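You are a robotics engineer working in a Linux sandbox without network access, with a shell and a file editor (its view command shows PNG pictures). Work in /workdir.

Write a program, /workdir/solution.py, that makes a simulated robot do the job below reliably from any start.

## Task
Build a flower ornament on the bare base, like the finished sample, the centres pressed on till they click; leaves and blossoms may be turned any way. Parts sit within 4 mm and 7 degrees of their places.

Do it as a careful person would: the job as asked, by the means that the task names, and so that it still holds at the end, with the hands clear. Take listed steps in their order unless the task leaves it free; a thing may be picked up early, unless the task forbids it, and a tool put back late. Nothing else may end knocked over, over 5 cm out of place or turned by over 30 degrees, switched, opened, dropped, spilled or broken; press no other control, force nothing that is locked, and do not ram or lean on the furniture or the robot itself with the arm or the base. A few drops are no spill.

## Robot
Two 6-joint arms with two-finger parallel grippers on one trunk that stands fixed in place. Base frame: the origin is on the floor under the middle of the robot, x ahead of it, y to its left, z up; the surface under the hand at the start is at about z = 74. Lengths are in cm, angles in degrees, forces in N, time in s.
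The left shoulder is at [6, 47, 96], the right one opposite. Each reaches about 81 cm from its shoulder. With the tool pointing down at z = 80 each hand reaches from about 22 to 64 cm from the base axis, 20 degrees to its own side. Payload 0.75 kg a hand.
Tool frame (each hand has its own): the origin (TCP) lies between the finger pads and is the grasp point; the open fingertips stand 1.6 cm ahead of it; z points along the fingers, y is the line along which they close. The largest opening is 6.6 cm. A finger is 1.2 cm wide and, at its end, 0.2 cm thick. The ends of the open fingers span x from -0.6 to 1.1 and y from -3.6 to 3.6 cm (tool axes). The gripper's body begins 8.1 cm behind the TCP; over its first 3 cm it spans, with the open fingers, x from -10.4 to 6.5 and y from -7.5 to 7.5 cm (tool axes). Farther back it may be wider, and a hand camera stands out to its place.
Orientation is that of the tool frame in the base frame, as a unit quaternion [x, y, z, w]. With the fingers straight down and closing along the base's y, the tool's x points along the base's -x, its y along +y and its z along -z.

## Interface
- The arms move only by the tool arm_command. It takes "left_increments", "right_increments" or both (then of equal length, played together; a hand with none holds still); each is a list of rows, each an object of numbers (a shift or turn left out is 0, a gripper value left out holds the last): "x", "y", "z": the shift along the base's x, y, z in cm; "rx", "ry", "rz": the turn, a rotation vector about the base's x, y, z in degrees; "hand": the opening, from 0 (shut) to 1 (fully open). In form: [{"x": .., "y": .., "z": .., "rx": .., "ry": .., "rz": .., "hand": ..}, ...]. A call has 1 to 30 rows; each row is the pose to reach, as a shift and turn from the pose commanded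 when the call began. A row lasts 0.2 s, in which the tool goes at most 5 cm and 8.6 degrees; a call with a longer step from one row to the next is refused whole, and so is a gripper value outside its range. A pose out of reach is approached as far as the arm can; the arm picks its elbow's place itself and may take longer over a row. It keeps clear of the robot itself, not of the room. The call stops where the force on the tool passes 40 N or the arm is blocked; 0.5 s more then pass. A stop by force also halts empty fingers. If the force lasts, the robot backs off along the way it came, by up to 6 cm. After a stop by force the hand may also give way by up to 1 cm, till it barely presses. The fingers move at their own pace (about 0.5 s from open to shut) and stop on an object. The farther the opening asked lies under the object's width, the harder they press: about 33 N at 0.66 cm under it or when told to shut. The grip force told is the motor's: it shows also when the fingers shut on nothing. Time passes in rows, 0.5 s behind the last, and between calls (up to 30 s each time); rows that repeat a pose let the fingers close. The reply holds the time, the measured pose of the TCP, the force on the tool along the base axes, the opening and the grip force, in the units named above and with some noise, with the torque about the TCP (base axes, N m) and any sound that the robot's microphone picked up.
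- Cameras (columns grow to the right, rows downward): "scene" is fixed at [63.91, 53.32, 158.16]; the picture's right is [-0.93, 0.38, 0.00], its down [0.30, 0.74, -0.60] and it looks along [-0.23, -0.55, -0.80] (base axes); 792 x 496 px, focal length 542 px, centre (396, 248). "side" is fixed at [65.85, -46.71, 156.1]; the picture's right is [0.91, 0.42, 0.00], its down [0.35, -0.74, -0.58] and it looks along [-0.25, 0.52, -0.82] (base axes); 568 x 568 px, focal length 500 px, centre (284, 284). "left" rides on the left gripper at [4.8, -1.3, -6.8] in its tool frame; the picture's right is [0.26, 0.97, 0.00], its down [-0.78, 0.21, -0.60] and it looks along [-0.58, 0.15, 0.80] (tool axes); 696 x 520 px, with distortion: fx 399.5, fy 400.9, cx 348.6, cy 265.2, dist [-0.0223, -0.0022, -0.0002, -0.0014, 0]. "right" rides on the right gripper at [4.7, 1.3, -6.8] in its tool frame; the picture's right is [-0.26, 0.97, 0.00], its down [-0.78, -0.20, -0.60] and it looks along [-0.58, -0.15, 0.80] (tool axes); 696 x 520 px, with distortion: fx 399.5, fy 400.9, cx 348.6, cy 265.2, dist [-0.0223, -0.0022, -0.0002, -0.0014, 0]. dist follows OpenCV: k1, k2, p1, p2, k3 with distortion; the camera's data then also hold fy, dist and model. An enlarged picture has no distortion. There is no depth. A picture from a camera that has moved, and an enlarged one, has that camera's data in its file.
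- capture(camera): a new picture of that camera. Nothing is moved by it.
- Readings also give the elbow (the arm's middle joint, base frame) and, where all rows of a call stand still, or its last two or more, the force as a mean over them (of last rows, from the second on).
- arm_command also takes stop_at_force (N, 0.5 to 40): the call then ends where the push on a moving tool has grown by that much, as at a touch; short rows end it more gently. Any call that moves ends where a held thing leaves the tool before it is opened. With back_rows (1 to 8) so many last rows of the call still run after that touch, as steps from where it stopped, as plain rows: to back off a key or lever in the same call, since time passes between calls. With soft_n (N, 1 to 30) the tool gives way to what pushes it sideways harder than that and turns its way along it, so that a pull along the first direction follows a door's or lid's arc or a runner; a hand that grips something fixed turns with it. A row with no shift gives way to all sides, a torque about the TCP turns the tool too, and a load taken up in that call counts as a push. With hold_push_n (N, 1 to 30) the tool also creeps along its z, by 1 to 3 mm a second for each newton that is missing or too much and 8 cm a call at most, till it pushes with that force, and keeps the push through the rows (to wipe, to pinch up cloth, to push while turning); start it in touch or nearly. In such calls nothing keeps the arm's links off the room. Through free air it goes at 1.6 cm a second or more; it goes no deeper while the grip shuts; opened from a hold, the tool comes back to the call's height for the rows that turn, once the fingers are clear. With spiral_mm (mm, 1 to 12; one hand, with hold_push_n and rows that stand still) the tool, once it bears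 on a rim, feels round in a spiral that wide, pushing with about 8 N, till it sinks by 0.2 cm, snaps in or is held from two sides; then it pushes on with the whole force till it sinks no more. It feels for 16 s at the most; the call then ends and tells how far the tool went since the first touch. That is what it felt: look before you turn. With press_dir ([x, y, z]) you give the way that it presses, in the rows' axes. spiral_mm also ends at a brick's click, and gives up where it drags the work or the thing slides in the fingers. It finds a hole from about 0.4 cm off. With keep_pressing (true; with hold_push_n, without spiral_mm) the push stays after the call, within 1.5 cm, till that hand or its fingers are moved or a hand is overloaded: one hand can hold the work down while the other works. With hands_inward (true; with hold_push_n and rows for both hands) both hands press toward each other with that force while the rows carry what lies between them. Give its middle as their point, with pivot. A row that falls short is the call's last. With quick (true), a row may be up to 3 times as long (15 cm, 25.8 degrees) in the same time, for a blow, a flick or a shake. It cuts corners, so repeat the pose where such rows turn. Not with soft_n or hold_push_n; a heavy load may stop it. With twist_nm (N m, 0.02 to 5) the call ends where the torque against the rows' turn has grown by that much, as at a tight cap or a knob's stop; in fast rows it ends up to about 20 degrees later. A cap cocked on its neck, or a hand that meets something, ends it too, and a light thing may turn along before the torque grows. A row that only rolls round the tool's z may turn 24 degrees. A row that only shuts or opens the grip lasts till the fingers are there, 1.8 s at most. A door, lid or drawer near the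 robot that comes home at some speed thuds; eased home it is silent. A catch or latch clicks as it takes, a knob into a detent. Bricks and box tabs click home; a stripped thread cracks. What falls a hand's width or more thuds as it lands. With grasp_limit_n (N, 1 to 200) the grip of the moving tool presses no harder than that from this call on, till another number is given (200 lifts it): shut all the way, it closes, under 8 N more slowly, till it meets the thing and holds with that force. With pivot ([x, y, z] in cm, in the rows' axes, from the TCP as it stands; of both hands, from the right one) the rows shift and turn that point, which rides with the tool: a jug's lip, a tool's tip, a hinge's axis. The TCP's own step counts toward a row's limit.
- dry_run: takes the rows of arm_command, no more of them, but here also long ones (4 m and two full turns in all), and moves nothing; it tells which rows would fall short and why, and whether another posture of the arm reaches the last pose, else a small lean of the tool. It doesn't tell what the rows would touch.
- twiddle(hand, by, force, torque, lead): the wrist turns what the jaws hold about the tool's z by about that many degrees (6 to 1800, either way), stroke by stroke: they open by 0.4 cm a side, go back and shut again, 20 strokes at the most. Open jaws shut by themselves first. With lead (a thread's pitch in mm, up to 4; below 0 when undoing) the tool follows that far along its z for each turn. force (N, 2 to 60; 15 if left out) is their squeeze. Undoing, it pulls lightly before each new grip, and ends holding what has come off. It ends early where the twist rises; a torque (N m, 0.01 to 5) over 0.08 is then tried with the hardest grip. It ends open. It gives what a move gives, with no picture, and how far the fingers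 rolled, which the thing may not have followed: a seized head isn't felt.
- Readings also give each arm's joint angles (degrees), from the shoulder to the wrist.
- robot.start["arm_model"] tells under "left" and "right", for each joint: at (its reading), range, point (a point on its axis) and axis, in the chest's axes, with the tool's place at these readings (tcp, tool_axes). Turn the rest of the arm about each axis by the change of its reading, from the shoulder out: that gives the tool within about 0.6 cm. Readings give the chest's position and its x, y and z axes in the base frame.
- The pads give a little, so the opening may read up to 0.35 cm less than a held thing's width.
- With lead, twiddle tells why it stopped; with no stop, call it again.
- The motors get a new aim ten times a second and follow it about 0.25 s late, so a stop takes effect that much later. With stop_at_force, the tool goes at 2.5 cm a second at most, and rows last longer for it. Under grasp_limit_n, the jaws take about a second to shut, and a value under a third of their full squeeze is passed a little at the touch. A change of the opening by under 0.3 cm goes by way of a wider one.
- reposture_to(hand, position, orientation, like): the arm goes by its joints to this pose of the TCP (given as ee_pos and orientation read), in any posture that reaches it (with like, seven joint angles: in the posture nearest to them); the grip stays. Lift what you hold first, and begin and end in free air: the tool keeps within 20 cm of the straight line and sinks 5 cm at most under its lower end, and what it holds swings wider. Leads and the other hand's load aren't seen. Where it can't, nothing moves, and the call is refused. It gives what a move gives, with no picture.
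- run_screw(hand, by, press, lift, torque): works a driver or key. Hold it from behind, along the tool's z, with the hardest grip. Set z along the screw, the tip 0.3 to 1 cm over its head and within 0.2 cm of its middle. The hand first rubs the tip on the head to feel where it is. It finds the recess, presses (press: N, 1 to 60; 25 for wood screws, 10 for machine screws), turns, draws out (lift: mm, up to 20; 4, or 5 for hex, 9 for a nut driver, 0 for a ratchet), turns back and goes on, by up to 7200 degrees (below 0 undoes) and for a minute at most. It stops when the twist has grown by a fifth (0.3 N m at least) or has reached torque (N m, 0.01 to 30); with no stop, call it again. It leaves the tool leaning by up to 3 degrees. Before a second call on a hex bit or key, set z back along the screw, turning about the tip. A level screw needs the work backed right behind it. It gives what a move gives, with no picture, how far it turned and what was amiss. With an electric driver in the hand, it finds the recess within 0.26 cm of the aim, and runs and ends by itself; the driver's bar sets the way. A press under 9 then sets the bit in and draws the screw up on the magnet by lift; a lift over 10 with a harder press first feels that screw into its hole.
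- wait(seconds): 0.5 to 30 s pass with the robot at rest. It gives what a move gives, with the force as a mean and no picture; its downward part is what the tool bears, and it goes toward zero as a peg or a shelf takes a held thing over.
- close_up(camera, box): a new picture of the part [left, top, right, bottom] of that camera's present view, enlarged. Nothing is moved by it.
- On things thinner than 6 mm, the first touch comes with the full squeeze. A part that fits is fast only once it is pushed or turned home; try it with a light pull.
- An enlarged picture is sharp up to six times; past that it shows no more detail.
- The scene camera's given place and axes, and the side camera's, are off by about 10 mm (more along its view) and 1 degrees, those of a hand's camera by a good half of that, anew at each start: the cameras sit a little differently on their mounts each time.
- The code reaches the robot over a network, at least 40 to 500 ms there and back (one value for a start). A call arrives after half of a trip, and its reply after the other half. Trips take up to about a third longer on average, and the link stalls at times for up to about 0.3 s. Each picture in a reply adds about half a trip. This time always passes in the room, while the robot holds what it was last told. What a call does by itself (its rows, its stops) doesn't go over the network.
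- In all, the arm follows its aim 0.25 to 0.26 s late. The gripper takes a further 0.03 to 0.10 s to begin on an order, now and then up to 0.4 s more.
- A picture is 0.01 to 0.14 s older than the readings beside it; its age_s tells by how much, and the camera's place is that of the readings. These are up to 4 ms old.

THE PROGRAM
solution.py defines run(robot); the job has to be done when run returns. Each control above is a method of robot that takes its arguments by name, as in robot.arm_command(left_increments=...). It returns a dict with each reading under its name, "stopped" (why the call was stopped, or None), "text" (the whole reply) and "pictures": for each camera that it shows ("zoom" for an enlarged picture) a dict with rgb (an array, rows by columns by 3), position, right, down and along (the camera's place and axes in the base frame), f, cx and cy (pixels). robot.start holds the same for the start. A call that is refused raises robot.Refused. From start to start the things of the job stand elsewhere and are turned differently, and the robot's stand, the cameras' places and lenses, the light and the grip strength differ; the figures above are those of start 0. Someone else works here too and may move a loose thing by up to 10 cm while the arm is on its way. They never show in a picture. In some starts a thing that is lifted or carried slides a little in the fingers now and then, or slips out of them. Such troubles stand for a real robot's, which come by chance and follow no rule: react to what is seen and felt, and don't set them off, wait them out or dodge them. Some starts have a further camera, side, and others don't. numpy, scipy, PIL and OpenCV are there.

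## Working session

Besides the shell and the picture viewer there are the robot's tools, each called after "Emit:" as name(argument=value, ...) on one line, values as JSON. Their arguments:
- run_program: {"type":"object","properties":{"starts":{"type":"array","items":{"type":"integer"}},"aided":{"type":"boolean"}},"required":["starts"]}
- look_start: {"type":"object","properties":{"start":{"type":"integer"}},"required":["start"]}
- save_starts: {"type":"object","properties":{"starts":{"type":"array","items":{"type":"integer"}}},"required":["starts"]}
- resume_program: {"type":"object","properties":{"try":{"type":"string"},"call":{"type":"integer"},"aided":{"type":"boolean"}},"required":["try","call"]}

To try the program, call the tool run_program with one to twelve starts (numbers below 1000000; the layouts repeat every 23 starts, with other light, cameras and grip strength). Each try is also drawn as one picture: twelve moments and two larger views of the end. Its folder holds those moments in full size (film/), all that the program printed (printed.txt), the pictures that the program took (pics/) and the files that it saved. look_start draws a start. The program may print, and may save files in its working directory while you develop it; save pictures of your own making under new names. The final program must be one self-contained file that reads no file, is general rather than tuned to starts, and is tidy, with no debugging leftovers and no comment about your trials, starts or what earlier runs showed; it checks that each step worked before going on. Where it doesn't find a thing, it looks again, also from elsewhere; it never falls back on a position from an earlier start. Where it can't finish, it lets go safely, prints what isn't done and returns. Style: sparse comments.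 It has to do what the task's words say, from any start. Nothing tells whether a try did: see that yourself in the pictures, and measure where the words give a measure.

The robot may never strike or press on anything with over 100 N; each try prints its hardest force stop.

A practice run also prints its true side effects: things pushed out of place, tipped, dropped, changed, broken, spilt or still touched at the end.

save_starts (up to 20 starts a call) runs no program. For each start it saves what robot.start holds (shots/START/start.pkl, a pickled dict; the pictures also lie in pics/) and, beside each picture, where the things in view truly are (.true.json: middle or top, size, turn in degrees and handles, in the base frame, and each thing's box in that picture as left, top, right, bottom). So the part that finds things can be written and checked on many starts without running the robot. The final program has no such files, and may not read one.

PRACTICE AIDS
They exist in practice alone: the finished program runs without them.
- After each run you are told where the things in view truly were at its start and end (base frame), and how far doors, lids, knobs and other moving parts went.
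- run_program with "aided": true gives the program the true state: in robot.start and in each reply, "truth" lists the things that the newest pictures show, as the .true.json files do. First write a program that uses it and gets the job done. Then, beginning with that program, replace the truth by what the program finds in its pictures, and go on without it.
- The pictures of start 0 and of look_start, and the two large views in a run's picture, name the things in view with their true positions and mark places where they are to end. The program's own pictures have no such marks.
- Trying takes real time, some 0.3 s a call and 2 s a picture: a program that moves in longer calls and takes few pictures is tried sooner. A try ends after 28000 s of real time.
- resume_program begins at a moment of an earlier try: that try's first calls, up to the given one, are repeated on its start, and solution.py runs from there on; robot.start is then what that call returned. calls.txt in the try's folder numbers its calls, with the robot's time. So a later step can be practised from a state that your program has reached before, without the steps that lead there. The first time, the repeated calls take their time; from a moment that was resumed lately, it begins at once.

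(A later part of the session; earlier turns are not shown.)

```bash
cd /workdir && cat src/20_vision.py
```

```text
# ---------------------------------------------------------------- outline fitting

def doubt(shift, angle):
    """Covariance of a pose in its own axes, from deviations in cm and degrees."""
    return np.diag(np.r_[np.broadcast_to(shift, 3), np.radians(np.broadcast_to(angle, 3))] ** 2)


def difference(A, B):
    D = inverse(A) @ B
    return np.r_[D[:3, 3], rotvec(D[:3, :3])]


class Body:
    """A frame whose pose relative to its parent is uncertain (with a covariance) or given (without)."""
    flat = False

    def __init__(self, local, covariance=None, parent=None, shape=None, colour=None):
        self.local, self.prior = np.array(local), np.array(local)
        self.parent, self.shape, self.colour = parent, shape, colour
        self.covariance = self.spread = covariance

    @property
    def origin(self):
        return self

    @property
    def T(self):
        return self.local if self.parent is None else self.parent.T @ self.local

    def chain(self):
        return [self] + (self.parent.chain() if self.parent else [])

    def assume(self, local, covariance):
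        self.local, self.prior, self.covariance = np.array(local), np.array(local), covariance


class Twin(Body):
    """A held part as one view saw it: the same place in the hand, wherever the hand has gone since."""
    origin = None
    local = property(lambda self: self.origin.local)
    covariance = property(lambda self: self.origin.covariance)

    def __init__(self, part):
        self.origin, self.parent, self.shape, self.colour = part, part.parent, part.shape, part.colour


class View:
    """An undistorted picture, seen from the body of its camera."""

    def __init__(self, picture, camera, gain, blockers=()):
        self.camera, self.blockers = camera, list(blockers)
        self.f, self.centre = picture["f"], np.array([picture["cx"], picture["cy"]], float)
        self.picture, self.gain, self.cache = picture, np.float32(gain / 255), {}
        self.size = np.array(picture["rgb"].shape[1::-1])

    @property
    def rgb(self):
        if "rgb" not in self.cache:
            self.cache["rgb"] = cv2.GaussianBlur(self.picture["rgb"].astype(np.float32) * self.gain, (0, 0), 0.8)
        return self.cache["rgb"]

    @property
    def hsv(self):
        if "hsv" not in self.cache:
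            self.cache["hsv"] = cv2.cvtColor(self.rgb, cv2.COLOR_RGB2HSV)
        return self.cache["hsv"]

    @property
    def feature(self):
        """Brightness and two colour contrasts, in which edges are sought."""
        if "feature" not in self.cache:
            r, g, b = cv2.split(np.sqrt(self.rgb + 0.02))
            self.cache["feature"] = cv2.merge([(r + g + b) / 3, 1.3 * (r - g), 0.9 * (g - b)])
        return self.cache["feature"]

    def project(self, points):
        local = apply(inverse(self.camera.T), points)
        depth = local[..., 2]
        return self.centre + self.f * local[..., :2] / np.maximum(depth, 0.1)[..., None], depth

    def rays(self, uv):
        xy = (np.asarray(uv, float) - self.centre) / self.f
        return np.concatenate([xy, np.ones_like(xy[..., :1])], -1) @ self.camera.T[:3, :3].T

    def on_plane(self, uv, height):
        origin, rays = self.camera.T[:3, 3], self.rays(uv)
        return origin + rays * ((height - origin[2]) / np.minimum(rays[..., 2], -1e-3))[..., None]

    def inside(self, uv, margin=0):
        return np.all((uv >= margin) & (uv <= self.size - 1 - margin), -1)

    def likeness(self, colour):
        """How well each pixel matches a colour, from 0 to 1."""
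        if colour not in self.cache:
            h, s, v = cv2.split(self.hsv)
            if colour == "white":
                m = ramp(s, 0.34, 0.22) * ramp(v, 0.25, 0.45)
            elif colour == "dark":
                m = ramp(v, 0.9, 0.1)
            else:
                low, high, dull, vivid = COLOURS[colour]
                off = np.abs(wrap(h - (low + high) / 2)) - (high - low) / 2
                m = ramp(off, 8, 0) * ramp(s, dull, vivid) * ramp(s * v, 0.02, 0.05)
            self.cache[colour] = m.astype(np.float32)
        return self.cache[colour]

    def edges(self, shrink):
        """Edge strength across eight directions, in a picture made smaller."""
        if shrink not in self.cache:
            small = cv2.resize(self.feature, None, fx=1 / shrink, fy=1 / shrink, interpolation=cv2.INTER_AREA)
            gx, gy = (cv2.Sobel(small, cv2.CV_32F, *d) / 4 for d in ((1, 0), (0, 1)))
            total = np.sqrt((gx * gx + gy * gy).sum(2))
            maps = []
            for a in np.arange(8) * np.pi / 8:
                across = np.linalg.norm(gx * np.float32(np.cos(a)) + gy * np.float32(np.sin(a)), axis=2)
                maps.append(cv2.GaussianBlur((across / (total + 1e-6)) ** 6 * total / (total + 0.05), (0, 0), 0.8))
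            self.cache[shrink] = np.array(maps)
        return self.cache[shrink]


def ramp(x, zero, one):
    return np.clip((x - zero) / (one - zero), 0, 1)


def pick_pixels(image, uv):
    uv = uv.astype(np.float32)
    return cv2.remap(image, uv[..., 0], uv[..., 1], cv2.INTER_LINEAR, borderMode=cv2.BORDER_REPLICATE)


class Patch:
    """The picture of one convex piece of a body."""

    def __init__(self, view, points):
        uv, depth = view.project(points)
        front = depth > 0.8
        self.seen = front.sum() > 2
        if not self.seen:
            return
        uv, depth, points = uv[front], depth[front], points[front]
        order = cv2.convexHull(uv.astype(np.float32), returnPoints=False)[:, 0]
        self.uv, self.depth, self.points = uv[order], depth[order], points[order]
        self.side = np.roll(self.uv, -1, 0) - self.uv
        self.length = np.linalg.norm(self.side, axis=1) + 1e-9
        self.normal = np.column_stack([self.side[:, 1], -self.side[:, 0]]) / self.length[:, None]
        self.offset = (self.normal * self.uv).sum(1)
        self.seen = len(order) > 2 and bool(np.all(self.uv.max(0) > -200) and np.all(self.uv.min(0) < view.size + 200))

    def distance(self, uv):
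        return (uv @ self.normal.T - self.offset).max(1)

    def border(self, step):
        ends = np.cumsum(self.length)
        along = np.arange(step / 2, min(ends[-1], 4000 * step), step)
        i = np.searchsorted(ends, along)
        j = (i + 1) % len(ends)
        t = 1 - (ends[i] - along) / self.length[i]
        w = t / self.depth[j] / (t / self.depth[j] + (1 - t) / self.depth[i])
        points = self.points[i] + w[:, None] * (self.points[j] - self.points[i])
        return points, self.uv[i] + t[:, None] * self.side[i], self.normal[i]


def patches(view, body):
    T = body.T
    return [p for p in (Patch(view, apply(T, piece)) for piece in body.shape.pieces) if p.seen]


def hidden(view, body, points):
    """Which of these points lie behind another body."""
    covered, origin = np.zeros(len(points), bool), view.camera.T[:3, 3]
    far = np.linalg.norm(points - origin, axis=1)
    rays = (points - origin) / far[:, None]
    others = [(other.T, other.shape) for other in view.blockers if body is None or other.origin is not body.origin]
    middles = np.reshape([T[:3, :3] @ shape.middle + T[:3, 3] for T, shape in others], (-1, 3)) - origin
    depth = middles @ rays.T
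    apart = (middles ** 2).sum(1)[:, None] - depth ** 2 + (depth - np.clip(depth, 0, far)) ** 2
    close = apart < (np.array([shape.radius for _, shape in others])[:, None] + 0.5) ** 2
    for k in np.flatnonzero(close.any(1)):
        (T, shape), near = others[k], np.flatnonzero(close[k])
        eye, along = apply(inverse(T), origin), rays[near] @ T[:3, :3]
        for faces in shape.faces:
            slope = along @ faces[:, :3].T
            at = (shape.halo - faces[:, :3] @ eye - faces[:, 3]) / np.where(np.abs(slope) < 1e-9, 1e-9, slope)
            enter, leave = np.where(slope < -1e-9, at, 0).max(1), np.where(slope < -1e-9, np.inf, at).min(1)
            covered[near] |= (enter < leave) & (enter < far[near]) & (leave > 1)
    return covered


def outline(view, body, step=5.0, margin=4):
    """Visible border samples of a body: points, pixels, outward normals, and whether they rim a hole."""
    own, T = patches(view, body), body.T
    eye = apply(inverse(T), view.camera.T[:3, 3])
    holes = [Patch(view, apply(T, rim)) for rim in body.shape.holes if unit(eye - rim.mean(0))[2] > 0.12]
    found = [np.zeros((0, 8))]
    for p in own + [h for h in holes if h.seen]:
        is_hole = p not in own
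        points, uv, normal = p.border(step / 2 if is_hole else step)
        keep = view.inside(uv, margin) & ((points - T[:3, 3]) @ T[:3, 2] > body.shape.exact_from)
        for other in own:
            if other is not p and not is_hole:
                keep &= other.distance(uv + normal) > 0
        found.append(np.column_stack([points, uv, normal, np.full(len(uv), is_hole)])[keep])
    found = np.vstack(found)
    found = found[~hidden(view, body, found[:, :3])]
    return found[:, :3], found[:, 3:5], found[:, 5:7], found[:, 7] > 0


def seek_edges(view, body, uv, normal, is_hole, reach):
    """The offset along each normal of the edge that best fits the body's colour, and its quality."""
    stride = max(1.0, reach / 12)
    n = int(np.ceil(reach / stride)) + 3
    s = np.arange(-n, n + 1) * stride
    line = uv[:, None] + s[None, :, None] * normal[:, None]
    feature, like = pick_pixels(view.feature, line), pick_pixels(view.likeness(body.colour), line)
    change = feature[:, 2:] - feature[:, :-2]
    strength = np.linalg.norm(change, axis=2)
    g = strength[:, 2:-2]
    inner, outer = (like[:, :-6] + like[:, 1:-5]) / 2, (like[:, 6:] + like[:, 5:-1]) / 2
    if body.colour == "white":
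        fits = (0.25 + 0.75 * inner) * np.where(change[:, 2:-2, 0] < 0, 1.0, 0.6)
    elif body.colour == "dark":
        fits = np.where(change[:, 2:-2, 0] > 0, 1.0, 0.1)
    else:
        fits = (0.06 + 0.94 * inner) * (1 - 0.7 * outer)
    fits[is_hole] = ((0.3 + 0.7 * outer) * np.where(change[:, 2:-2, 0] > 0, 1.0, 0.3))[is_hole]
    peak = (g >= strength[:, 1:-3]) & (g >= strength[:, 3:-1]) & view.inside(line[:, 3:-3], 2)
    quality = fits * peak * ramp(g, 0.008, 0.04) * (0.6 + 0.4 * ramp(g, 0.04, 0.25))
    best = np.argmax(quality * np.exp(-0.7 * (s[3:-3] / reach) ** 2), 1)
    row = np.arange(len(uv))
    before, at, after = (strength[row, best + k] for k in (1, 2, 3))
    fraction = np.clip(0.5 * (after - before) / np.maximum(2 * at - before - after, 1e-6), -0.5, 0.5)
    return s[best + 3] + fraction * stride, quality[row, best]


def leverage(free, body, points, slope):
    """How the points of a body move along their slopes when each free body moves."""
    J = np.zeros((len(points), 6 * len(free)))
    for b in body.chain():
        if b.origin in free:
            T, k = b.T, 6 * free.index(b.origin)
            J[:, k:k + 6] = np.hstack([slope @ T[:3, :3], np.cross(points - T[:3, 3], slope) @ T[:3, :3]])
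    return J


def adjust(matches, steps=3, also=()):
    """Moves the free bodies so that matched points land on their edges; gives them and their joint covariance."""
    ends = [b for m in matches for b in (m["body"], m["view"].camera)] + list(also)
    free = list(dict.fromkeys(b.origin for end in ends for b in end.chain() if b.covariance is not None))
    for _ in range(steps):
        H, g = np.zeros((6 * len(free),) * 2), np.zeros(6 * len(free))
        for i, b in enumerate(free):
            k, J = slice(6 * i, 6 * i + 6), np.eye(6)
            J[:3, :3] = b.prior[:3, :3].T @ b.local[:3, :3]
            pull = J.T @ np.linalg.inv(b.covariance)
            H[k, k] += pull @ J
            g[k] += pull @ difference(b.prior, b.local)
        for m in matches:
            view, points, normal = m["view"], apply(m["body"].T, m["points"]), m["normal"]
            uv, depth = view.project(points)
            error = ((uv - m["target"]) * normal).sum(1)
            slope = np.column_stack([view.f * normal, -((uv - view.centre) * normal).sum(1)])
            slope = slope @ view.camera.T[:3, :3].T / depth[:, None]
            J = leverage(free, m["body"], points, slope) - leverage(free, view.camera, points, slope)
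            w = m["weight"] / (1 + (error / m["scale"]) ** 2) ** 2
            H += J.T @ (J * w[:, None])
            g += J.T @ (w * error)
        spread = np.linalg.inv(H)
        step = -spread @ g
        for i, b in enumerate(free):
            k = slice(6 * i, 6 * i + 6)
            b.local, b.spread = b.local @ pose(step[k][:3], turn(step[k][3:])), spread[k, k]
    return free, spread


def fit(pairs, slack=(0.4, 0.25, 0.15, 0.08, 0.05), earlier=()):
    """Fits the bodies to their pictures together, and gives the matches; slack is how far each pass seeks, in cm."""
    for far in slack:
        matches = []
        for view, body in pairs:
            points, uv, normal, is_hole = outline(view, body)
            if len(uv) < 4:
                continue
            px = view.f / view.project(points)[1]
            rough = np.where(is_hole, 0.012, body.shape.rough)
            reach = float(np.clip(np.median(px) * max(far, 2 * body.shape.rough), 2.5, 60))
            offset, quality = seek_edges(view, body, uv, normal, is_hole, reach)
            noise = np.hypot(0.5, rough * px)
            share = np.minimum(1, np.where(is_hole, 10.0, 5.0) / (0.6 * px))
            matches.append(dict(view=view, body=body, points=apply(inverse(body.T), points), normal=normal,
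                                target=uv + offset[:, None] * normal, weight=quality * share / noise ** 2,
                                scale=np.maximum(2.2 * noise, 0.9 * far * px)))
        if matches:
            adjust(matches + list(earlier))
    return matches


def agreement(view, body, around=None):
    """The share of the visible outline (or of that around a point) that lies on a fitting edge, and its length in cm."""
    found = outline(view, body, 3.0)
    points, uv, normal, is_hole = found if around is None else (a[np.linalg.norm(found[0] - around, axis=1) < 3.4] for a in found)
    if len(uv) < 6:
        return 0.0, 0.0
    px = view.f / view.project(points)[1]
    near = np.hypot(1.3, 2.2 * body.shape.rough * px)
    offset, quality = seek_edges(view, body, uv, normal, is_hole, max(2.5, 1.5 * float(np.median(near))))
    length = np.where(is_hole, 1.5, 3.0) / px
    return float(np.average((np.abs(offset) < near) * ramp(quality, 0.08, 0.35), weights=length)), float(length.sum())


def silhouette(view, body, shrink=1):
    mask = np.zeros(tuple(np.round(view.size[::-1] / shrink).astype(int)), np.uint8)
    for p in patches(view, body):
        corners = np.clip((p.uv + 0.5) / shrink - 0.5, -3e4, 3e4)
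        cv2.fillConvexPoly(mask, np.round(corners * 16).astype(np.int32), 1, shift=4)
    return mask


def scan(view, body, radius, yaws=(0,)):
    """Seeks the body within radius cm of its place, at these turns, and moves it to the best match."""
    start = body.local.copy()
    px = view.f / max(2.0, np.median(view.project(apply(body.T, body.shape.cloud))[1]))
    shrink = int(np.clip(round(px * body.shape.grain), 1, 12))
    edges = view.edges(shrink)
    height, width = edges.shape[1:]
    like = cv2.resize(view.likeness(body.colour), (width, height), interpolation=cv2.INTER_AREA)
    n = int(min(radius * px / shrink + 2, 90))
    stack = np.pad(np.concatenate([edges, like[None]]), ((0, 0), (n + 4,) * 2, (n + 4,) * 2))
    windows = np.lib.stride_tricks.sliding_window_view(stack, (2 * n + 1, 2 * n + 1), (1, 2))
    dy, dx = np.mgrid[-n:n + 1, -n:n + 1]
    penalty = 0.12 * (dx * dx + dy * dy) / n ** 2
    best = (-1.0, None)
    for yaw in yaws:
        body.local = start @ pose(R=yawed(yaw))
        points, uv, normal, is_hole = outline(view, body, 2.0 * shrink, 0)
        if len(uv) < 8:
            continue
        bins = np.round(np.arctan2(normal[:, 1], normal[:, 0]) / (np.pi / 8)).astype(int) % 8
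        chosen = np.arange(0, len(uv), 1 + len(uv) // 100)
        rim, score = chosen[~is_hole[chosen]], 0.0
        terms = [(rim, 8, -2.0, 0.3)] if body.colour == "white" else [(rim, 8, -2.0, 0.7), (rim, 8, 2.0, -0.45)]
        for i, layer, out, weight in [(chosen, bins[chosen], 0.0, 1.0)] + terms:
            x, y = np.clip(np.round((uv[i] + 0.5) / shrink + 3.5 + out * normal[i]).astype(int), 0, (width + 7, height + 7)).T
            score = score + weight * windows[layer, y, x].sum(0)
        score = score / len(chosen) - penalty
        k = np.unravel_index(np.argmax(score), score.shape)
        if score[k] > best[0]:
            match = dict(view=view, body=body, points=apply(inverse(body.T), points), normal=normal,
                         target=uv + shrink * np.array([dx[k], dy[k]]), scale=1e4,
                         weight=np.full(len(uv), 30.0 / len(uv) / shrink ** 2))
            best = (float(score[k]), yaw, match)
    body.local = start
    if best[1] is not None:
        body.local, body.prior = start @ pose(R=yawed(best[1])), body.prior @ pose(R=yawed(best[1]))
        adjust([best[2]])
    return best[0]
```

```bash
cd /workdir && cat src/30_arm.py src/40_calibration.py
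```

```text
# ---------------------------------------------------------------- arm kinematics

class Kinematics:
    """Joints in radians: waist, shoulder, elbow, forearm roll, wrist pitch, wrist roll."""

    def __init__(self, model, chest):
        real = [i for i, (low, high) in enumerate(model["range"]) if high > low]
        self.real = real
        self.limits = np.radians(model["range"])[real]
        at, point = np.radians(model["at"])[real], np.array(model["point"])[real] + chest
        self.side = float(np.sign(model["axis"][0][2]))
        self.shoulder = point[1]
        upper, fore = point[2] - point[1], point[4] - point[2]
        self.upper, self.fore = np.linalg.norm(upper), np.linalg.norm(fore)
        self.hand = np.linalg.norm(np.array(model["tcp"]) + chest - point[4])
        self.kink = np.arctan2(upper @ toward(np.degrees(self.side * at[0])), upper[2]) - at[1]

    def frames(self, q):
        """The tool's pose, and a point on each joint's axis with that axis."""
        R = turn([0, 0, self.side * q[0]])
        pitch = R[:, 1]
        elbow = self.shoulder + self.upper * (R @ [np.sin(q[1] + self.kink), 0, np.cos(q[1] + self.kink)])
        R = R @ turn([0, q[1] + q[2] - np.pi / 2, 0])
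        wrist, along = elbow + self.fore * R[:, 0], R[:, 0]
        R = R @ turn([self.side * q[3], 0, 0])
        bend = R[:, 1]
        R = R @ turn([0, q[4], 0]) @ turn([self.side * q[5], 0, 0])
        tool = pose(wrist + self.hand * R[:, 0], np.column_stack([-R[:, 2], R[:, 1], R[:, 0]]))
        points = np.array([self.shoulder, self.shoulder, elbow, wrist, wrist, wrist])
        return tool, points, np.array([self.side * UP, pitch, pitch, self.side * along, bend, self.side * R[:, 0]])

    def forward(self, q):
        return self.frames(q)[0]

    def jacobian(self, q):
        tool, points, axes = self.frames(q)
        return np.vstack([np.cross(axes, tool[:3, 3] - points).T, axes.T])

    def solve(self, T, near=None):
        """Joints for a tool pose, elbow up, with the wrist nearest to a posture; None where out of reach."""
        w = T[:3, 3] - self.hand * T[:3, 2] - self.shoulder
        far = np.linalg.norm(w)
        if not 8 < far < self.upper + self.fore - 0.3:
            return None
        lift = np.arccos((self.upper ** 2 + far ** 2 - self.fore ** 2) / (2 * self.upper * far))
        inner = np.arccos((self.upper ** 2 + self.fore ** 2 - far ** 2) / (2 * self.upper * self.fore))
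        waist, shoulder = np.arctan2(w[1], w[0]), np.arctan2(flat(w), w[2]) - lift - self.kink
        elbow = np.pi - inner + self.kink
        M = (turn([0, 0, waist]) @ turn([0, shoulder + elbow - np.pi / 2, 0])).T @ np.column_stack([T[:3, 2], T[:3, 1], -T[:3, 0]])
        q = np.array([self.side * waist, shoulder, elbow, self.side * np.arctan2(M[1, 0], -M[2, 0]),
                      np.arccos(np.clip(M[0, 0], -1, 1)), self.side * np.arctan2(M[0, 1], M[0, 2])])
        flipped = np.r_[q[:3], wrap(q[3] + np.pi, 2 * np.pi), -q[4], wrap(q[5] + np.pi, 2 * np.pi)]
        return min(q, flipped, key=lambda j: abs(j[3] - (0 if near is None else near[3])))

    def load(self, q):
        """Roughly the torque of the arm's own weight on each joint, in N m."""
        tool, points, axes = self.frames(q)
        masses = ((0.8, (points[1] + points[2]) / 2, 1), (0.75, (points[2] + points[3]) / 2, 2),
                  (0.9, 0.55 * points[3] + 0.45 * tool[:3, 3], 5))
        return sum(-0.098 * kg * (np.cross(at - points, UP) * axes).sum(1) * (np.arange(6) <= last) for kg, at, last in masses)


def camera_pose(picture):
    u, _, v = np.linalg.svd(np.column_stack([picture["right"], picture["down"], picture["along"]]))
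    return pose(picture["position"], u @ v)


def moved_by(x):
    return pose(x[:3], turn(x[3:]))


class Arm:
    """One arm: its true pose from the readings, and commands that make up for sag and joint friction."""
    SAG = np.radians([0, 0.16, 0.11, 0.3, 0.4, 0])
    BAND = np.radians([0.2, 0.65, 0.45, 0.2, 0.2, 0.25])
    GIVE = np.radians([0.8, 0.24, 0.24, 1.0, 0.5, 1.0])
    # deviations of the calibration: six joint offsets, flex of four joints, the camera's mount
    UNSURE = np.r_[np.radians([1.5, 1.0, 1.0, 3.0, 3.0, 3.0, 0.05, 0.1, 0.3, 0.3]), 0.5, 0.5, 1.0, np.radians([0.7] * 3)]

    def __init__(self, robot, hand):
        self.robot, self.hand = robot, hand
        self.kin = Kinematics(robot.start["arm_model"][hand], np.array(robot.start["chest position"]))
        self.fix, self.tension = np.zeros(16), np.zeros(6)
        self.note(robot.start)
        self.nominal_mount = inverse(self.read) @ camera_pose(robot.start["pictures"][hand])
        self.aim, self.trust, self.held = None, 0.0, None
        self.anchor = self.frame = None

    def bodies(self):
        """Fingers and palm as they stand. Their frame hangs on an anchor, which takes up the arm's error hereabouts."""
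        T = self.T
        if self.anchor is None or np.linalg.norm(difference(self.anchor.prior, T) * [1, 1, 1, 30, 30, 30]) > 14:
            self.anchor, self.frame = Body(T, doubt(0.25, 0.4)), None
        local = inverse(self.anchor.prior) @ T
        if self.frame is None or np.abs(self.frame.prior - local).max() > 0.02:
            self.frame = Body(local, doubt(0.02, 0.08), self.anchor)
        if self.held:
            self.held.parent = self.frame
        _, elbow, wrist = self.kin.frames(self.joints)[1][1:4]
        links = [Body(pose(a, swing(UP, b - a)), shape=LINK) for a, b in ((self.kin.shoulder, elbow), (elbow, wrist))]
        return [Body(np.eye(4), None, self.frame, shape) for shape in (gripper(round(self.opening, 2)), PALM)] + links

    @property
    def bias(self):
        """Takes the tool's pose by the readings to that by the latest pictures."""
        return self.frame.T @ inverse(self.anchor.prior @ self.frame.prior)

    def note(self, reply):
        self.read = pose(reply[self.hand + "_ee_pos"], Rotation.from_quat(reply[self.hand + "_orientation"]).as_matrix())
        self.q = np.radians(reply[self.hand + "_joint angles"])[self.kin.real]
        self.opening = reply[self.hand + "_opening"]
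        self.force = np.array(reply.get(self.hand + "_mean force", reply[self.hand + "_contact_force"]))

    @staticmethod
    def offsets(load, fix):
        return fix[:6] + np.r_[0, fix[6:10], 0] * load

    def true(self, read, q):
        """The true pose of the tool, from the readings of its pose and of the joints."""
        return read @ inverse(self.kin.forward(q)) @ self.kin.forward(q + self.offsets(self.kin.load(q), self.fix))

    @property
    def T(self):
        return self.true(self.read, self.q)

    @property
    def mount(self):
        return self.nominal_mount @ moved_by(self.fix[10:])

    @property
    def joints(self):
        """The true joint angles; the tool's pose is read more finely than the joints themselves."""
        rough = self.q + self.offsets(self.kin.load(self.q), self.fix)
        fine = self.kin.solve(self.T, rough)
        return rough if fine is None or abs(rough[4]) < 0.12 else fine

    def command_for(self, joints, tension):
        load = self.kin.load(joints)
        return joints - self.offsets(load, self.fix) - self.SAG * load + tension

    def send(self, commands, opening=None, **options):
        """Plays joint commands as rows; the first command is the one that holds now."""
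        poses = [self.kin.forward(commands[0])]
        for a, b in zip(commands, commands[1:]):
            for n in range(1, 80):
                more = [self.kin.forward(a + (b - a) * (i + 1) / n) for i in range(n)]
                steps = np.array([difference(A, B) for A, B in zip(poses[-1:] + more, more)])
                if (np.linalg.norm(steps[:, :3], axis=1).max() < 4.0 and np.linalg.norm(steps[:, 3:], axis=1).max() < 0.14
                        and np.abs(b - a).max() < 0.17 * n):
                    break
            poses += more
        self.aim, sounds = commands[-1], ""
        for first in range(0, len(poses) - 1, 30):
            origin, rows = poses[first], []
            for T in poses[first + 1:first + 31]:
                values = np.r_[T[:3, 3] - origin[:3, 3], np.degrees(rotvec(T[:3, :3] @ origin[:3, :3].T))]
                rows.append(dict(zip(("x", "y", "z", "rx", "ry", "rz"), values.tolist())))
                if opening is not None:
                    rows[-1]["hand"] = float(np.clip(opening / 6.6, 0, 1))
            reply = self.robot.arm_command(**{self.hand + "_increments": rows}, **options)
            self.note(reply)
            sounds += reply["text"]
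            if reply["stopped"]:
                self.aim, self.tension = None, np.zeros(6)
                break
        return dict(reply, text=sounds)

    def command_now(self):
        """The joint command that holds now: as it was sent, corrected by where the arm came to rest."""
        implied = self.command_for(self.joints, self.tension)
        return implied if self.aim is None else implied + self.trust * (self.aim - implied)

    def follow(self, path, opening=None, rest=0, gently=False, touch=False, **options):
        """Moves through true joint postures. gently: each joint first takes up its slack; touch: it may be blocked."""
        start = last = self.joints
        commands = [self.command_now()]
        for joints in path:
            step = joints - last
            before, self.tension = self.tension, np.where(np.abs(step) > 3e-4, np.sign(step) * self.BAND, self.tension)
            if gently and len(commands) == 1 and np.any(before * self.tension <= 0):
                commands += [self.command_for(last, self.tension)] * 2
            commands.append(self.command_for(joints, self.tension))
            last = joints
        self.trust = 1.0 if touch else 0.4 if np.abs(last - start).max() < 0.06 else 0.0
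        return self.send(commands + commands[-1:] * rest, opening, **options)

    def line(self, goal, step=1.0):
        """The joint postures along a straight line from the present pose."""
        T, joints, path = self.T, self.joints, []
        way, spin = goal[:3, 3] - T[:3, 3], rotvec(goal[:3, :3] @ T[:3, :3].T)
        n = int(max(np.linalg.norm(way), 25 * np.linalg.norm(spin)) / step) + 1
        for i in range(1, n + 1):
            joints = self.kin.solve(pose(T[:3, 3] + way * i / n, turn(spin * i / n) @ T[:3, :3]), joints)
            if joints is None:
                raise Failed("out of reach")
            path.append(joints)
        return path

    def slide(self, goal, step=1.0, **options):
        return self.follow(self.line(goal, step), gently=True, **options)

    def grip(self, opening, **options):
        return self.send([self.command_now()] * 2, opening, **options)

    def press(self, forces):
        """Adds downward forces, one after the other, and takes them away again; gives the lowest pose and the sounds."""
        now, bend = self.command_now(), self.GIVE * (self.kin.jacobian(self.joints)[:3].T @ -UP) / 100
        reply = self.send([now] + [now + bend * newtons for newtons in forces] + [now + bend * forces[-1]] * 2)
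        lowest = self.T
        if not reply["stopped"]:
            self.send([self.aim, now + bend * forces[-1] / 2, now])
        return lowest, reply["text"]

    def settle(self, goal, point, side, height, tries=5):
        """Nudges the arm till a point of the tool is at its goal, and gives what is left of the way."""
        for attempt in range(tries + 1):
            miss = apply(goal, point) - apply(self.T, point)
            turned = np.degrees(np.linalg.norm(difference(goal, self.T)[3:]))
            if attempt == tries or (flat(miss) < side and abs(miss[2]) < height and turned < 1.5):
                return miss
            self.follow(self.line(goal, 0.5), rest=1, gently=flat(miss) > 0.4 or abs(miss[2]) > 0.4)


# ---------------------------------------------------------------- calibration

def whitener(covariance):
    return np.linalg.inv(np.linalg.cholesky(covariance))


class Calibration:
    """Finds the joint offsets and camera mounts of both arms from their pictures of the base and the fingers."""

    def __init__(self, arms, base):
        self.arms, self.base, self.guess = list(arms), base.copy(), base.copy()
        self.views, self.fingers = [], {}

    def add_view(self, arm, picture, camera):
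        """camera: a body that was fitted to the base at its present estimate."""
        read = camera_pose(picture) @ inverse(arm.nominal_mount) @ inverse(arm.kin.forward(arm.q))
        self.views.append((arm, read, arm.q, arm.kin.load(arm.q), inverse(self.base) @ camera.T,
                           whitener(camera.spread + doubt(0.03, 0.1))))

    def add_fingers(self, arm, camera):
        self.fingers[arm] = (camera.local, whitener(camera.spread + doubt(0.02, 0.2)))

    def solve(self):
        def unpack(x):
            fixes = {arm: x[3 + 16 * i:19 + 16 * i] * Arm.UNSURE for i, arm in enumerate(self.arms)}
            return self.guess @ pose([3 * x[0], 3 * x[1], 0], yawed(3 * x[2])), fixes

        def errors(x):
            base, fixes = unpack(x)
            mounts = {arm: arm.nominal_mount @ moved_by(fixes[arm][10:]) for arm in self.arms}
            rows = [white @ difference(base @ seen, read @ arm.kin.forward(q + arm.offsets(load, fixes[arm])) @ mounts[arm])
                    for arm, read, q, load, seen, white in self.views]
            return np.array(rows + [white @ difference(seen, mounts[arm]) for arm, (seen, white) in self.fingers.items()])

        shift = difference(self.guess, self.base)
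        x = np.r_[shift[:2] / 3, np.degrees(shift[5]) / 3, np.concatenate([arm.fix / Arm.UNSURE for arm in self.arms])]
        for step in range(4):
            e = errors(x)
            J = np.stack([(errors(x + 1e-4 * d) - e) / 1e-4 for d in np.eye(len(x))], -1).reshape(-1, len(x))
            w = np.repeat(1 / (1 + (e ** 2).sum(1) / 16 * (step > 0)), 6)
            x = x - np.linalg.solve(J.T @ (J * w[:, None]) + np.eye(len(x)), J.T @ (w * e.ravel()) + x)
        self.base, fixes = unpack(x)
        for arm in self.arms:
            arm.fix = fixes[arm]
        return np.linalg.norm(errors(x), axis=1)


def white_balance(picture):
    """Gains that turn the table to a middle grey."""
    view = View(picture, Body(camera_pose(picture)), np.ones(3))
    spots = np.array([(x, y, TABLE) for x in np.arange(22, 68, 0.7) for y in np.arange(-30, 30, 0.7)])
    uv, depth = view.project(spots)
    uv = uv[view.inside(uv, 2) & (depth > 1)].astype(int)
    colours = cv2.blur(view.rgb, (3, 3))[uv[:, 1], uv[:, 0]] + 0.004 if len(uv) > 200 else view.rgb[::8, ::8].reshape(-1, 3) + 0.004
    colours = colours[colours.mean(1) > 0.6 * np.percentile(colours.mean(1), 50)]
    tint = np.log(colours / colours.mean(1, keepdims=True))
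    for keep in (70, 60):
        off = np.linalg.norm(tint - np.median(tint, 0), axis=1)
        near = off <= np.percentile(off, keep)
        colours, tint = colours[near], tint[near]
    return 0.5 / np.median(colours.mean(1)) / np.exp(np.median(tint, 0))


def fit_fingers(arm, pictures, opening):
    """The camera's place in the tool frame, from the fingers in the mean of several pictures."""
    mean = np.mean([p["rgb"] / np.median(p["rgb"]) for p in pictures], 0) * 128
    picture, best = dict(pictures[0], rgb=mean), None
    fingers, camera = Body(np.eye(4), shape=gripper(opening), colour="dark"), Body(arm.mount)
    view = View(picture, camera, np.ones(3))
    for depth in np.arange(-2.4, 2.5, 0.6):
        view.camera = Body(arm.nominal_mount @ pose([0, 0, depth]), doubt((0.5, 0.5, 1.0), 0.7))
        scan(view, fingers, 1.8)
        view.camera.prior = arm.nominal_mount
        fit([(view, fingers)], (0.4, 0.3, 0.2, 0.1, 0.05, 0.03))
        score, length = agreement(view, fingers)
        if length > 6 and (best is None or score > best[0]):
            best = (score, view.camera)
    return best or (0.0, None)
```

```bash
cd /workdir && cat src/45_space.py src/50_finding.py
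```

```text
# ---------------------------------------------------------------- keeping clear

class Part(Body):
    """A piece of the kit. Its parent is nothing while it is loose, a hand while it is held, else what it sits on."""

    def __init__(self, kind, colour, T, length=None):
        super().__init__(T, doubt((0.6, 0.6, 0.1), (0.3, 0.3, 10)), None, STEMS[length] if length else SHAPES[kind], colour)
        self.kind, self.length, self.flat, self.score, self.seat = kind, length, length is None, 0.0, None


def balls_of(bodies):
    return np.vstack([[0, 0, 0, 0.0]] + [np.column_stack([apply(b.T, b.shape.balls[:, :3]), b.shape.balls[:, 3]]) for b in bodies])


def arm_balls(arm, joints, room):
    tool, points, _ = arm.kin.frames(joints)
    hand = ([(0, y, -9.2, 3.2) for y in (-5.5, -2, 2, 5.5)] + [(x, 0, -10.3, 3.0) for x in (-5, -8.5)] + [(4.7, 0, -7.3, 2.4)]
            + [(0, 0, z, 4.0) for z in (-13.5, -17, -20.5)]
            + [(0.3, s * (arm.opening / 2 + 0.55 * r), z, r) for s in (1, -1) for z, r in ((1, 0.7), (-0.4, 1.2), (-2.4, 1.9), (-5.2, 2.8))])
    hand = np.array(hand)
    links = np.vstack([np.linspace(points[1], points[2], 6), np.linspace(points[2], points[3], 7)])
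    return np.vstack([np.column_stack([apply(tool, hand[:, :3]), hand[:, 3] + room]),
                      np.column_stack([links, np.full(len(links), 4.5 + room)])])


def segment_distance(points, a, b):
    t = np.clip((points - a) @ (b - a) / ((b - a) @ (b - a)), 0, 1)
    return np.linalg.norm(points - a - t[:, None] * (b - a), axis=1)


class Room:
    """What one arm has to keep clear of, with its fingers so far open and this load (balls in the tool frame)."""

    def __init__(self, arm, bodies, more_balls, opening, load=None):
        self.arm, self.balls, self.load = arm, np.vstack([balls_of(bodies), more_balls]), load
        low, high, self.pad = hand_boxes(opening, arm.kin.side)
        self.middle, self.half = (low + high)[:, None] / 2, (high - low)[:, None] / 2
        self.corners = corners(low, high).reshape(-1, 3)
        blocks = [body for body in bodies if body.shape.block]
        self.sizes = np.array([body.shape.block for body in blocks])[:, None] / 2
        self.blocks = np.array([inverse(body.T @ pose(body.shape.block[2] / 2 * UP)) for body in blocks])

    def over(self, points):
        """How far each point is from the table and the blocks."""
        local = points @ self.blocks[:, :3, :3].transpose(0, 2, 1) + self.blocks[:, None, :3, 3]
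        return np.minimum((np.abs(local) - self.sizes).max(2).min(0), points[:, 2] - TABLE)

    def clearance(self, joints, tips=0.0):
        """The least distance to anything; tips: how much nearer the fingers may come to the table and the blocks."""
        tool, points, _ = self.arm.kin.frames(joints)
        local = apply(inverse(tool), self.balls[:, :3])
        near = ((local - [0, 0, -8]) ** 2).sum(1) < 400
        local, radius = local[near], self.balls[near, 3]
        out = np.maximum(np.abs(local - self.middle) - self.half, 0)
        gaps = (np.sqrt((out * out).sum(2)) - radius).min(1, initial=9)
        floor = self.over(apply(tool, self.corners)).reshape(-1, 8).min(1)
        floor[:8] += tips
        least = [5.0, (np.minimum(gaps, floor) - self.pad).min(),
                 (segment_distance(self.balls[:, :3], points[2], points[3]) - self.balls[:, 3]).min() - 5]
        if self.load is not None:
            least.append((np.linalg.norm(local - self.load[:, None, :3], axis=2) - radius - self.load[:, 3:]).min(initial=9))
            least.append((self.over(apply(tool, self.load[:, :3])) - self.load[:, 3]).min())
        return float(min(least))

    def free(self, a, b, start, goal):
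        """Whether the way between two postures is clear; less room is asked near the ends of the whole route."""
        n = int(np.abs(b - a) @ [55, 50, 45, 15, 20, 10] / 1.8) + 2
        for i in sorted(range(1, n + 1), key=lambda i: -(i & -i)):
            joints = a + (b - a) * i / n
            place = self.arm.kin.forward(joints)[:3, 3]
            wanted = min([2.2] + [room - 0.3 + 0.12 * np.linalg.norm(place - end) for end, room in (start, goal)])
            if self.clearance(joints) < wanted:
                return False
        return True

    def route(self, a, b):
        """Postures to pass between a and b, or None."""
        kin = self.arm.kin
        ends = [(kin.forward(q)[:3, 3], self.clearance(q)) for q in (a, b)]

        def raised(q, up, back):
            T = kin.forward(q)
            wrist = T[:3, 3] - kin.hand * T[:3, 2] - kin.shoulder
            for more in (0, 3, 6, 10):
                higher = kin.solve(shifted(T, up * UP - (back + more) * toward(heading(wrist))), q)
                if higher is not None and ease(kin, higher, 0) > -3:
                    return higher if np.abs(higher - q)[3] < 0.6 else np.r_[higher[:3], q[3:]]

        ways = [(0, 0), (4, 0), (8, 0), (13, 0), (6, 6), (19, 3), (13, 12), (25, 8), (3, 10)]
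        first, last = ([q if way == (0, 0) else raised(q, *way) for way in ways] for q in (a, b))
        first = [q for q in first if q is a or (q is not None and self.free(a, q, *ends))]
        last = [q for q in last if q is b or (q is not None and self.free(q, b, *ends))]
        pairs = sorted(itertools.product(first, last), key=lambda p: np.abs(p[0] - a)[:3].sum() + np.abs(p[1] - b)[:3].sum())
        for p, q in pairs:
            if self.free(p, q, *ends):
                return [via for via in (p, q) if via is not a and via is not b]
        home = rest_posture(self.arm)
        p = next((q for q in first if self.free(q, home, *ends)), None)
        q = next((q for q in last if self.free(home, q, *ends)), None)
        return None if p is None or q is None else [via for via in (p, home, q) if via is not a and via is not b]


def ease(kin, joints, least_bend=11.0):
    """0 for a comfortable posture, less for one near the end of reach or with a stretched or twisted wrist."""
    if joints is None or np.any(joints < kin.limits[:, 0] + 0.06) or np.any(joints > kin.limits[:, 1] - [0.06, 0.005, 0.06, 0.06, 0.06, 0.06]):
        return -99.0
    elbow, roll, bend = np.degrees([joints[2] - kin.kink, abs(joints[3]), abs(joints[4])])
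    if elbow < 16 or bend < least_bend or roll > 115:
        return -99.0
    return -(2.5 * ramp(elbow, 50, 16) ** 2 + 0.6 * ramp(roll, 25, 100) + ramp(bend, 2 * least_bend + 1, least_bend)
             + 0.8 * ramp(elbow, 125, 160))


def radial(arm, point):
    return heading(np.asarray(point) - arm.kin.shoulder)


def rest_posture(arm):
    place = arm.kin.shoulder + [17, 9 * arm.kin.side, 11]
    return arm.kin.solve(pose(place, tool_axes(radial(arm, place), 5)))


# ---------------------------------------------------------------- finding things in a view

def table_grid(step, far=78.0):
    x, y = np.meshgrid(np.arange(15, far, step), np.arange(-45, 45, step), indexing="ij")
    return np.stack([x, y, np.full(x.shape, TABLE)], -1)


def laid_out(view, image, points):
    """What a picture shows at a grid of points, and which of them it has in view."""
    uv, depth = view.project(points)
    seen = view.inside(uv, 2) & (depth > 3)
    return pick_pixels(image, uv) * seen, seen


def peaks(score, least, apart, most):
    score, found = score.copy(), []
    while len(found) < most and score.max() > least:
        i, j = np.unravel_index(np.argmax(score), score.shape)
        found.append((i, j))
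        cv2.circle(score, (int(j), int(i)), int(apart), -1.0, -1)
    return found


def frame_mean(values, seen, inner, outer):
    """The mean of what is seen between two squares round each cell, with these half widths in cells."""
    def total(layer, half):
        return cv2.boxFilter(np.float32(layer), -1, (2 * half + 1,) * 2, normalize=False, borderType=cv2.BORDER_CONSTANT) if half else 0
    area = (2 * outer + 1) ** 2 - (inner > 0) * (2 * inner + 1) ** 2
    return (total(values * seen, outer) - total(values * seen, inner)) / np.maximum(total(seen, outer) - total(seen, inner), 0.5 * area)


def slab_guesses(view):
    """Rough poses of the clay slabs in a view."""
    grid = table_grid(0.5, 98) + 2 * UP
    clay = laid_out(view, view.likeness("clay"), grid)[0]
    around, yaws, scores = np.moveaxis(np.mgrid[-36:37, -36:37], 0, -1) * 0.5, np.arange(0, 180, 5), []
    for yaw in yaws:
        out = (np.abs(around @ yawed(yaw)[:2, :2]) - [14, 5.3]).max(-1)
        top, rim = out < 0, (out > 1) & (out < 3)
        scores.append(cv2.filter2D(clay, -1, np.float32(top / top.sum() - 0.7 * rim / rim.sum()), borderType=cv2.BORDER_CONSTANT))
    best, score, found = np.argmax(scores, 0), np.max(scores, 0), []
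    while score.max() > 0.25 and len(found) < 3:
        k = np.unravel_index(np.argmax(score), score.shape)
        found.append(pose(grid[k] - 2 * UP, yawed(yaws[best[k]])))
        score[np.all(np.abs(apply(inverse(found[-1]), grid)[..., :2]) < [24, 10], -1)] = 0
    return found


def colour_at(view, image, points):
    values, seen = laid_out(view, image, np.asarray(points)[None])
    return float(values.sum() / max(seen.sum(), 1))


def hole_darkness(view, T):
    spots = np.vstack([ring(0.25, BASE_TOP, *hole, n=6) for hole, _, _ in FLOWERS])
    return -colour_at(view, np.log(view.hsv[..., 2] + 0.02), apply(T, spots))


def bloom(view, T):
    """How much of the finished flowers shows on a slab at this pose."""
    return np.mean([colour_at(view, view.likeness(colour), apply(T, ring(1.9, FOOT + length - 1, *hole)))
                    for hole, length, colour in FLOWERS if colour != "white"])


def spots_of(view, kind, colour):
    """Places on the table where the colour stands out in a patch of the part's size."""
    inner, outer = {"blossom": (7, 13), "leaf": (4, 11), "heart": (5, 11), "centre": (2, 7)}[kind]
    grid = table_grid(0.25) + 0.7 * UP
    like, seen = laid_out(view, view.likeness(colour), grid)
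    rays = grid - view.camera.T[:3, 3]
    far = np.linalg.norm(rays, axis=2)
    seen &= (rays[..., 2] < -0.3 * far) & (view.f > 4 * far)

    def contrast(layer):
        return frame_mean(layer, seen, 0, inner) - frame_mean(layer, seen, outer, outer + 3)

    if colour == "white":
        light = np.log(laid_out(view, view.rgb.min(2), grid)[0] + 0.02) + 0.7
        lit_around = np.max([np.roll(frame_mean(light, seen, 0, 3), np.int32(17 * toward(a)[:2]), (0, 1)) for a in range(0, 360, 45)], 0)
        score = (frame_mean(like, seen, 0, inner) > 0.4) * (1.5 * contrast(light) + frame_mean(light, seen, 0, inner) - lit_around)
    else:
        score = contrast(like)
    return [grid[k] - 0.7 * UP for k in peaks(score * seen, 0.33, outer, 3 if kind == "blossom" else 8)]


def stem_spots(views):
    """Places where most views show something green and upright."""
    grid, votes, count = table_grid(0.25), 0, 0.4
    for view in views:
        levels = [laid_out(view, view.likeness("green"), grid + z * UP) for z in np.linspace(BASE_TOP + 0.5, 8.3, 5)]
        seen = np.all([s for _, s in levels], 0)
        votes, count = votes + seen * np.mean([like for like, _ in levels], 0) ** 2, count + seen
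        view.cache.clear()
    return [grid[k] for k in peaks(cv2.GaussianBlur(np.float32(votes / count), (0, 0), 1.5), 0.3, 13, 12)]


def all_turns(part, step=12):
    return np.arange(-PERIOD[part.kind] / 2, PERIOD[part.kind] / 2, step) if PERIOD[part.kind] else (0,)


def mean_agreement(views, body):
    """The agreement over several views, and the longest stretch of outline that one of them shows."""
    shares, lengths = np.transpose([agreement(view, body) for view in views])
    return float(shares @ lengths / (lengths.sum() + 1e-6)), float(lengths.max())


def likelihood(view, part):
    """How sure it is that a view shows this part just here, from 0 to 1."""
    share, length = agreement(view, part)
    if part.kind == "centre":
        top = apply(part.T, np.vstack([ring(0.2, 1.3, n=4), ring(0.7, 1.1, n=8)]))
        share *= ramp(colour_at(view, np.maximum(view.likeness("yellow"), view.hsv[..., 2] > 0.9), top), 0.5, 0.9)
    return share * min(1, length / (4 * part.shape.radius))
```

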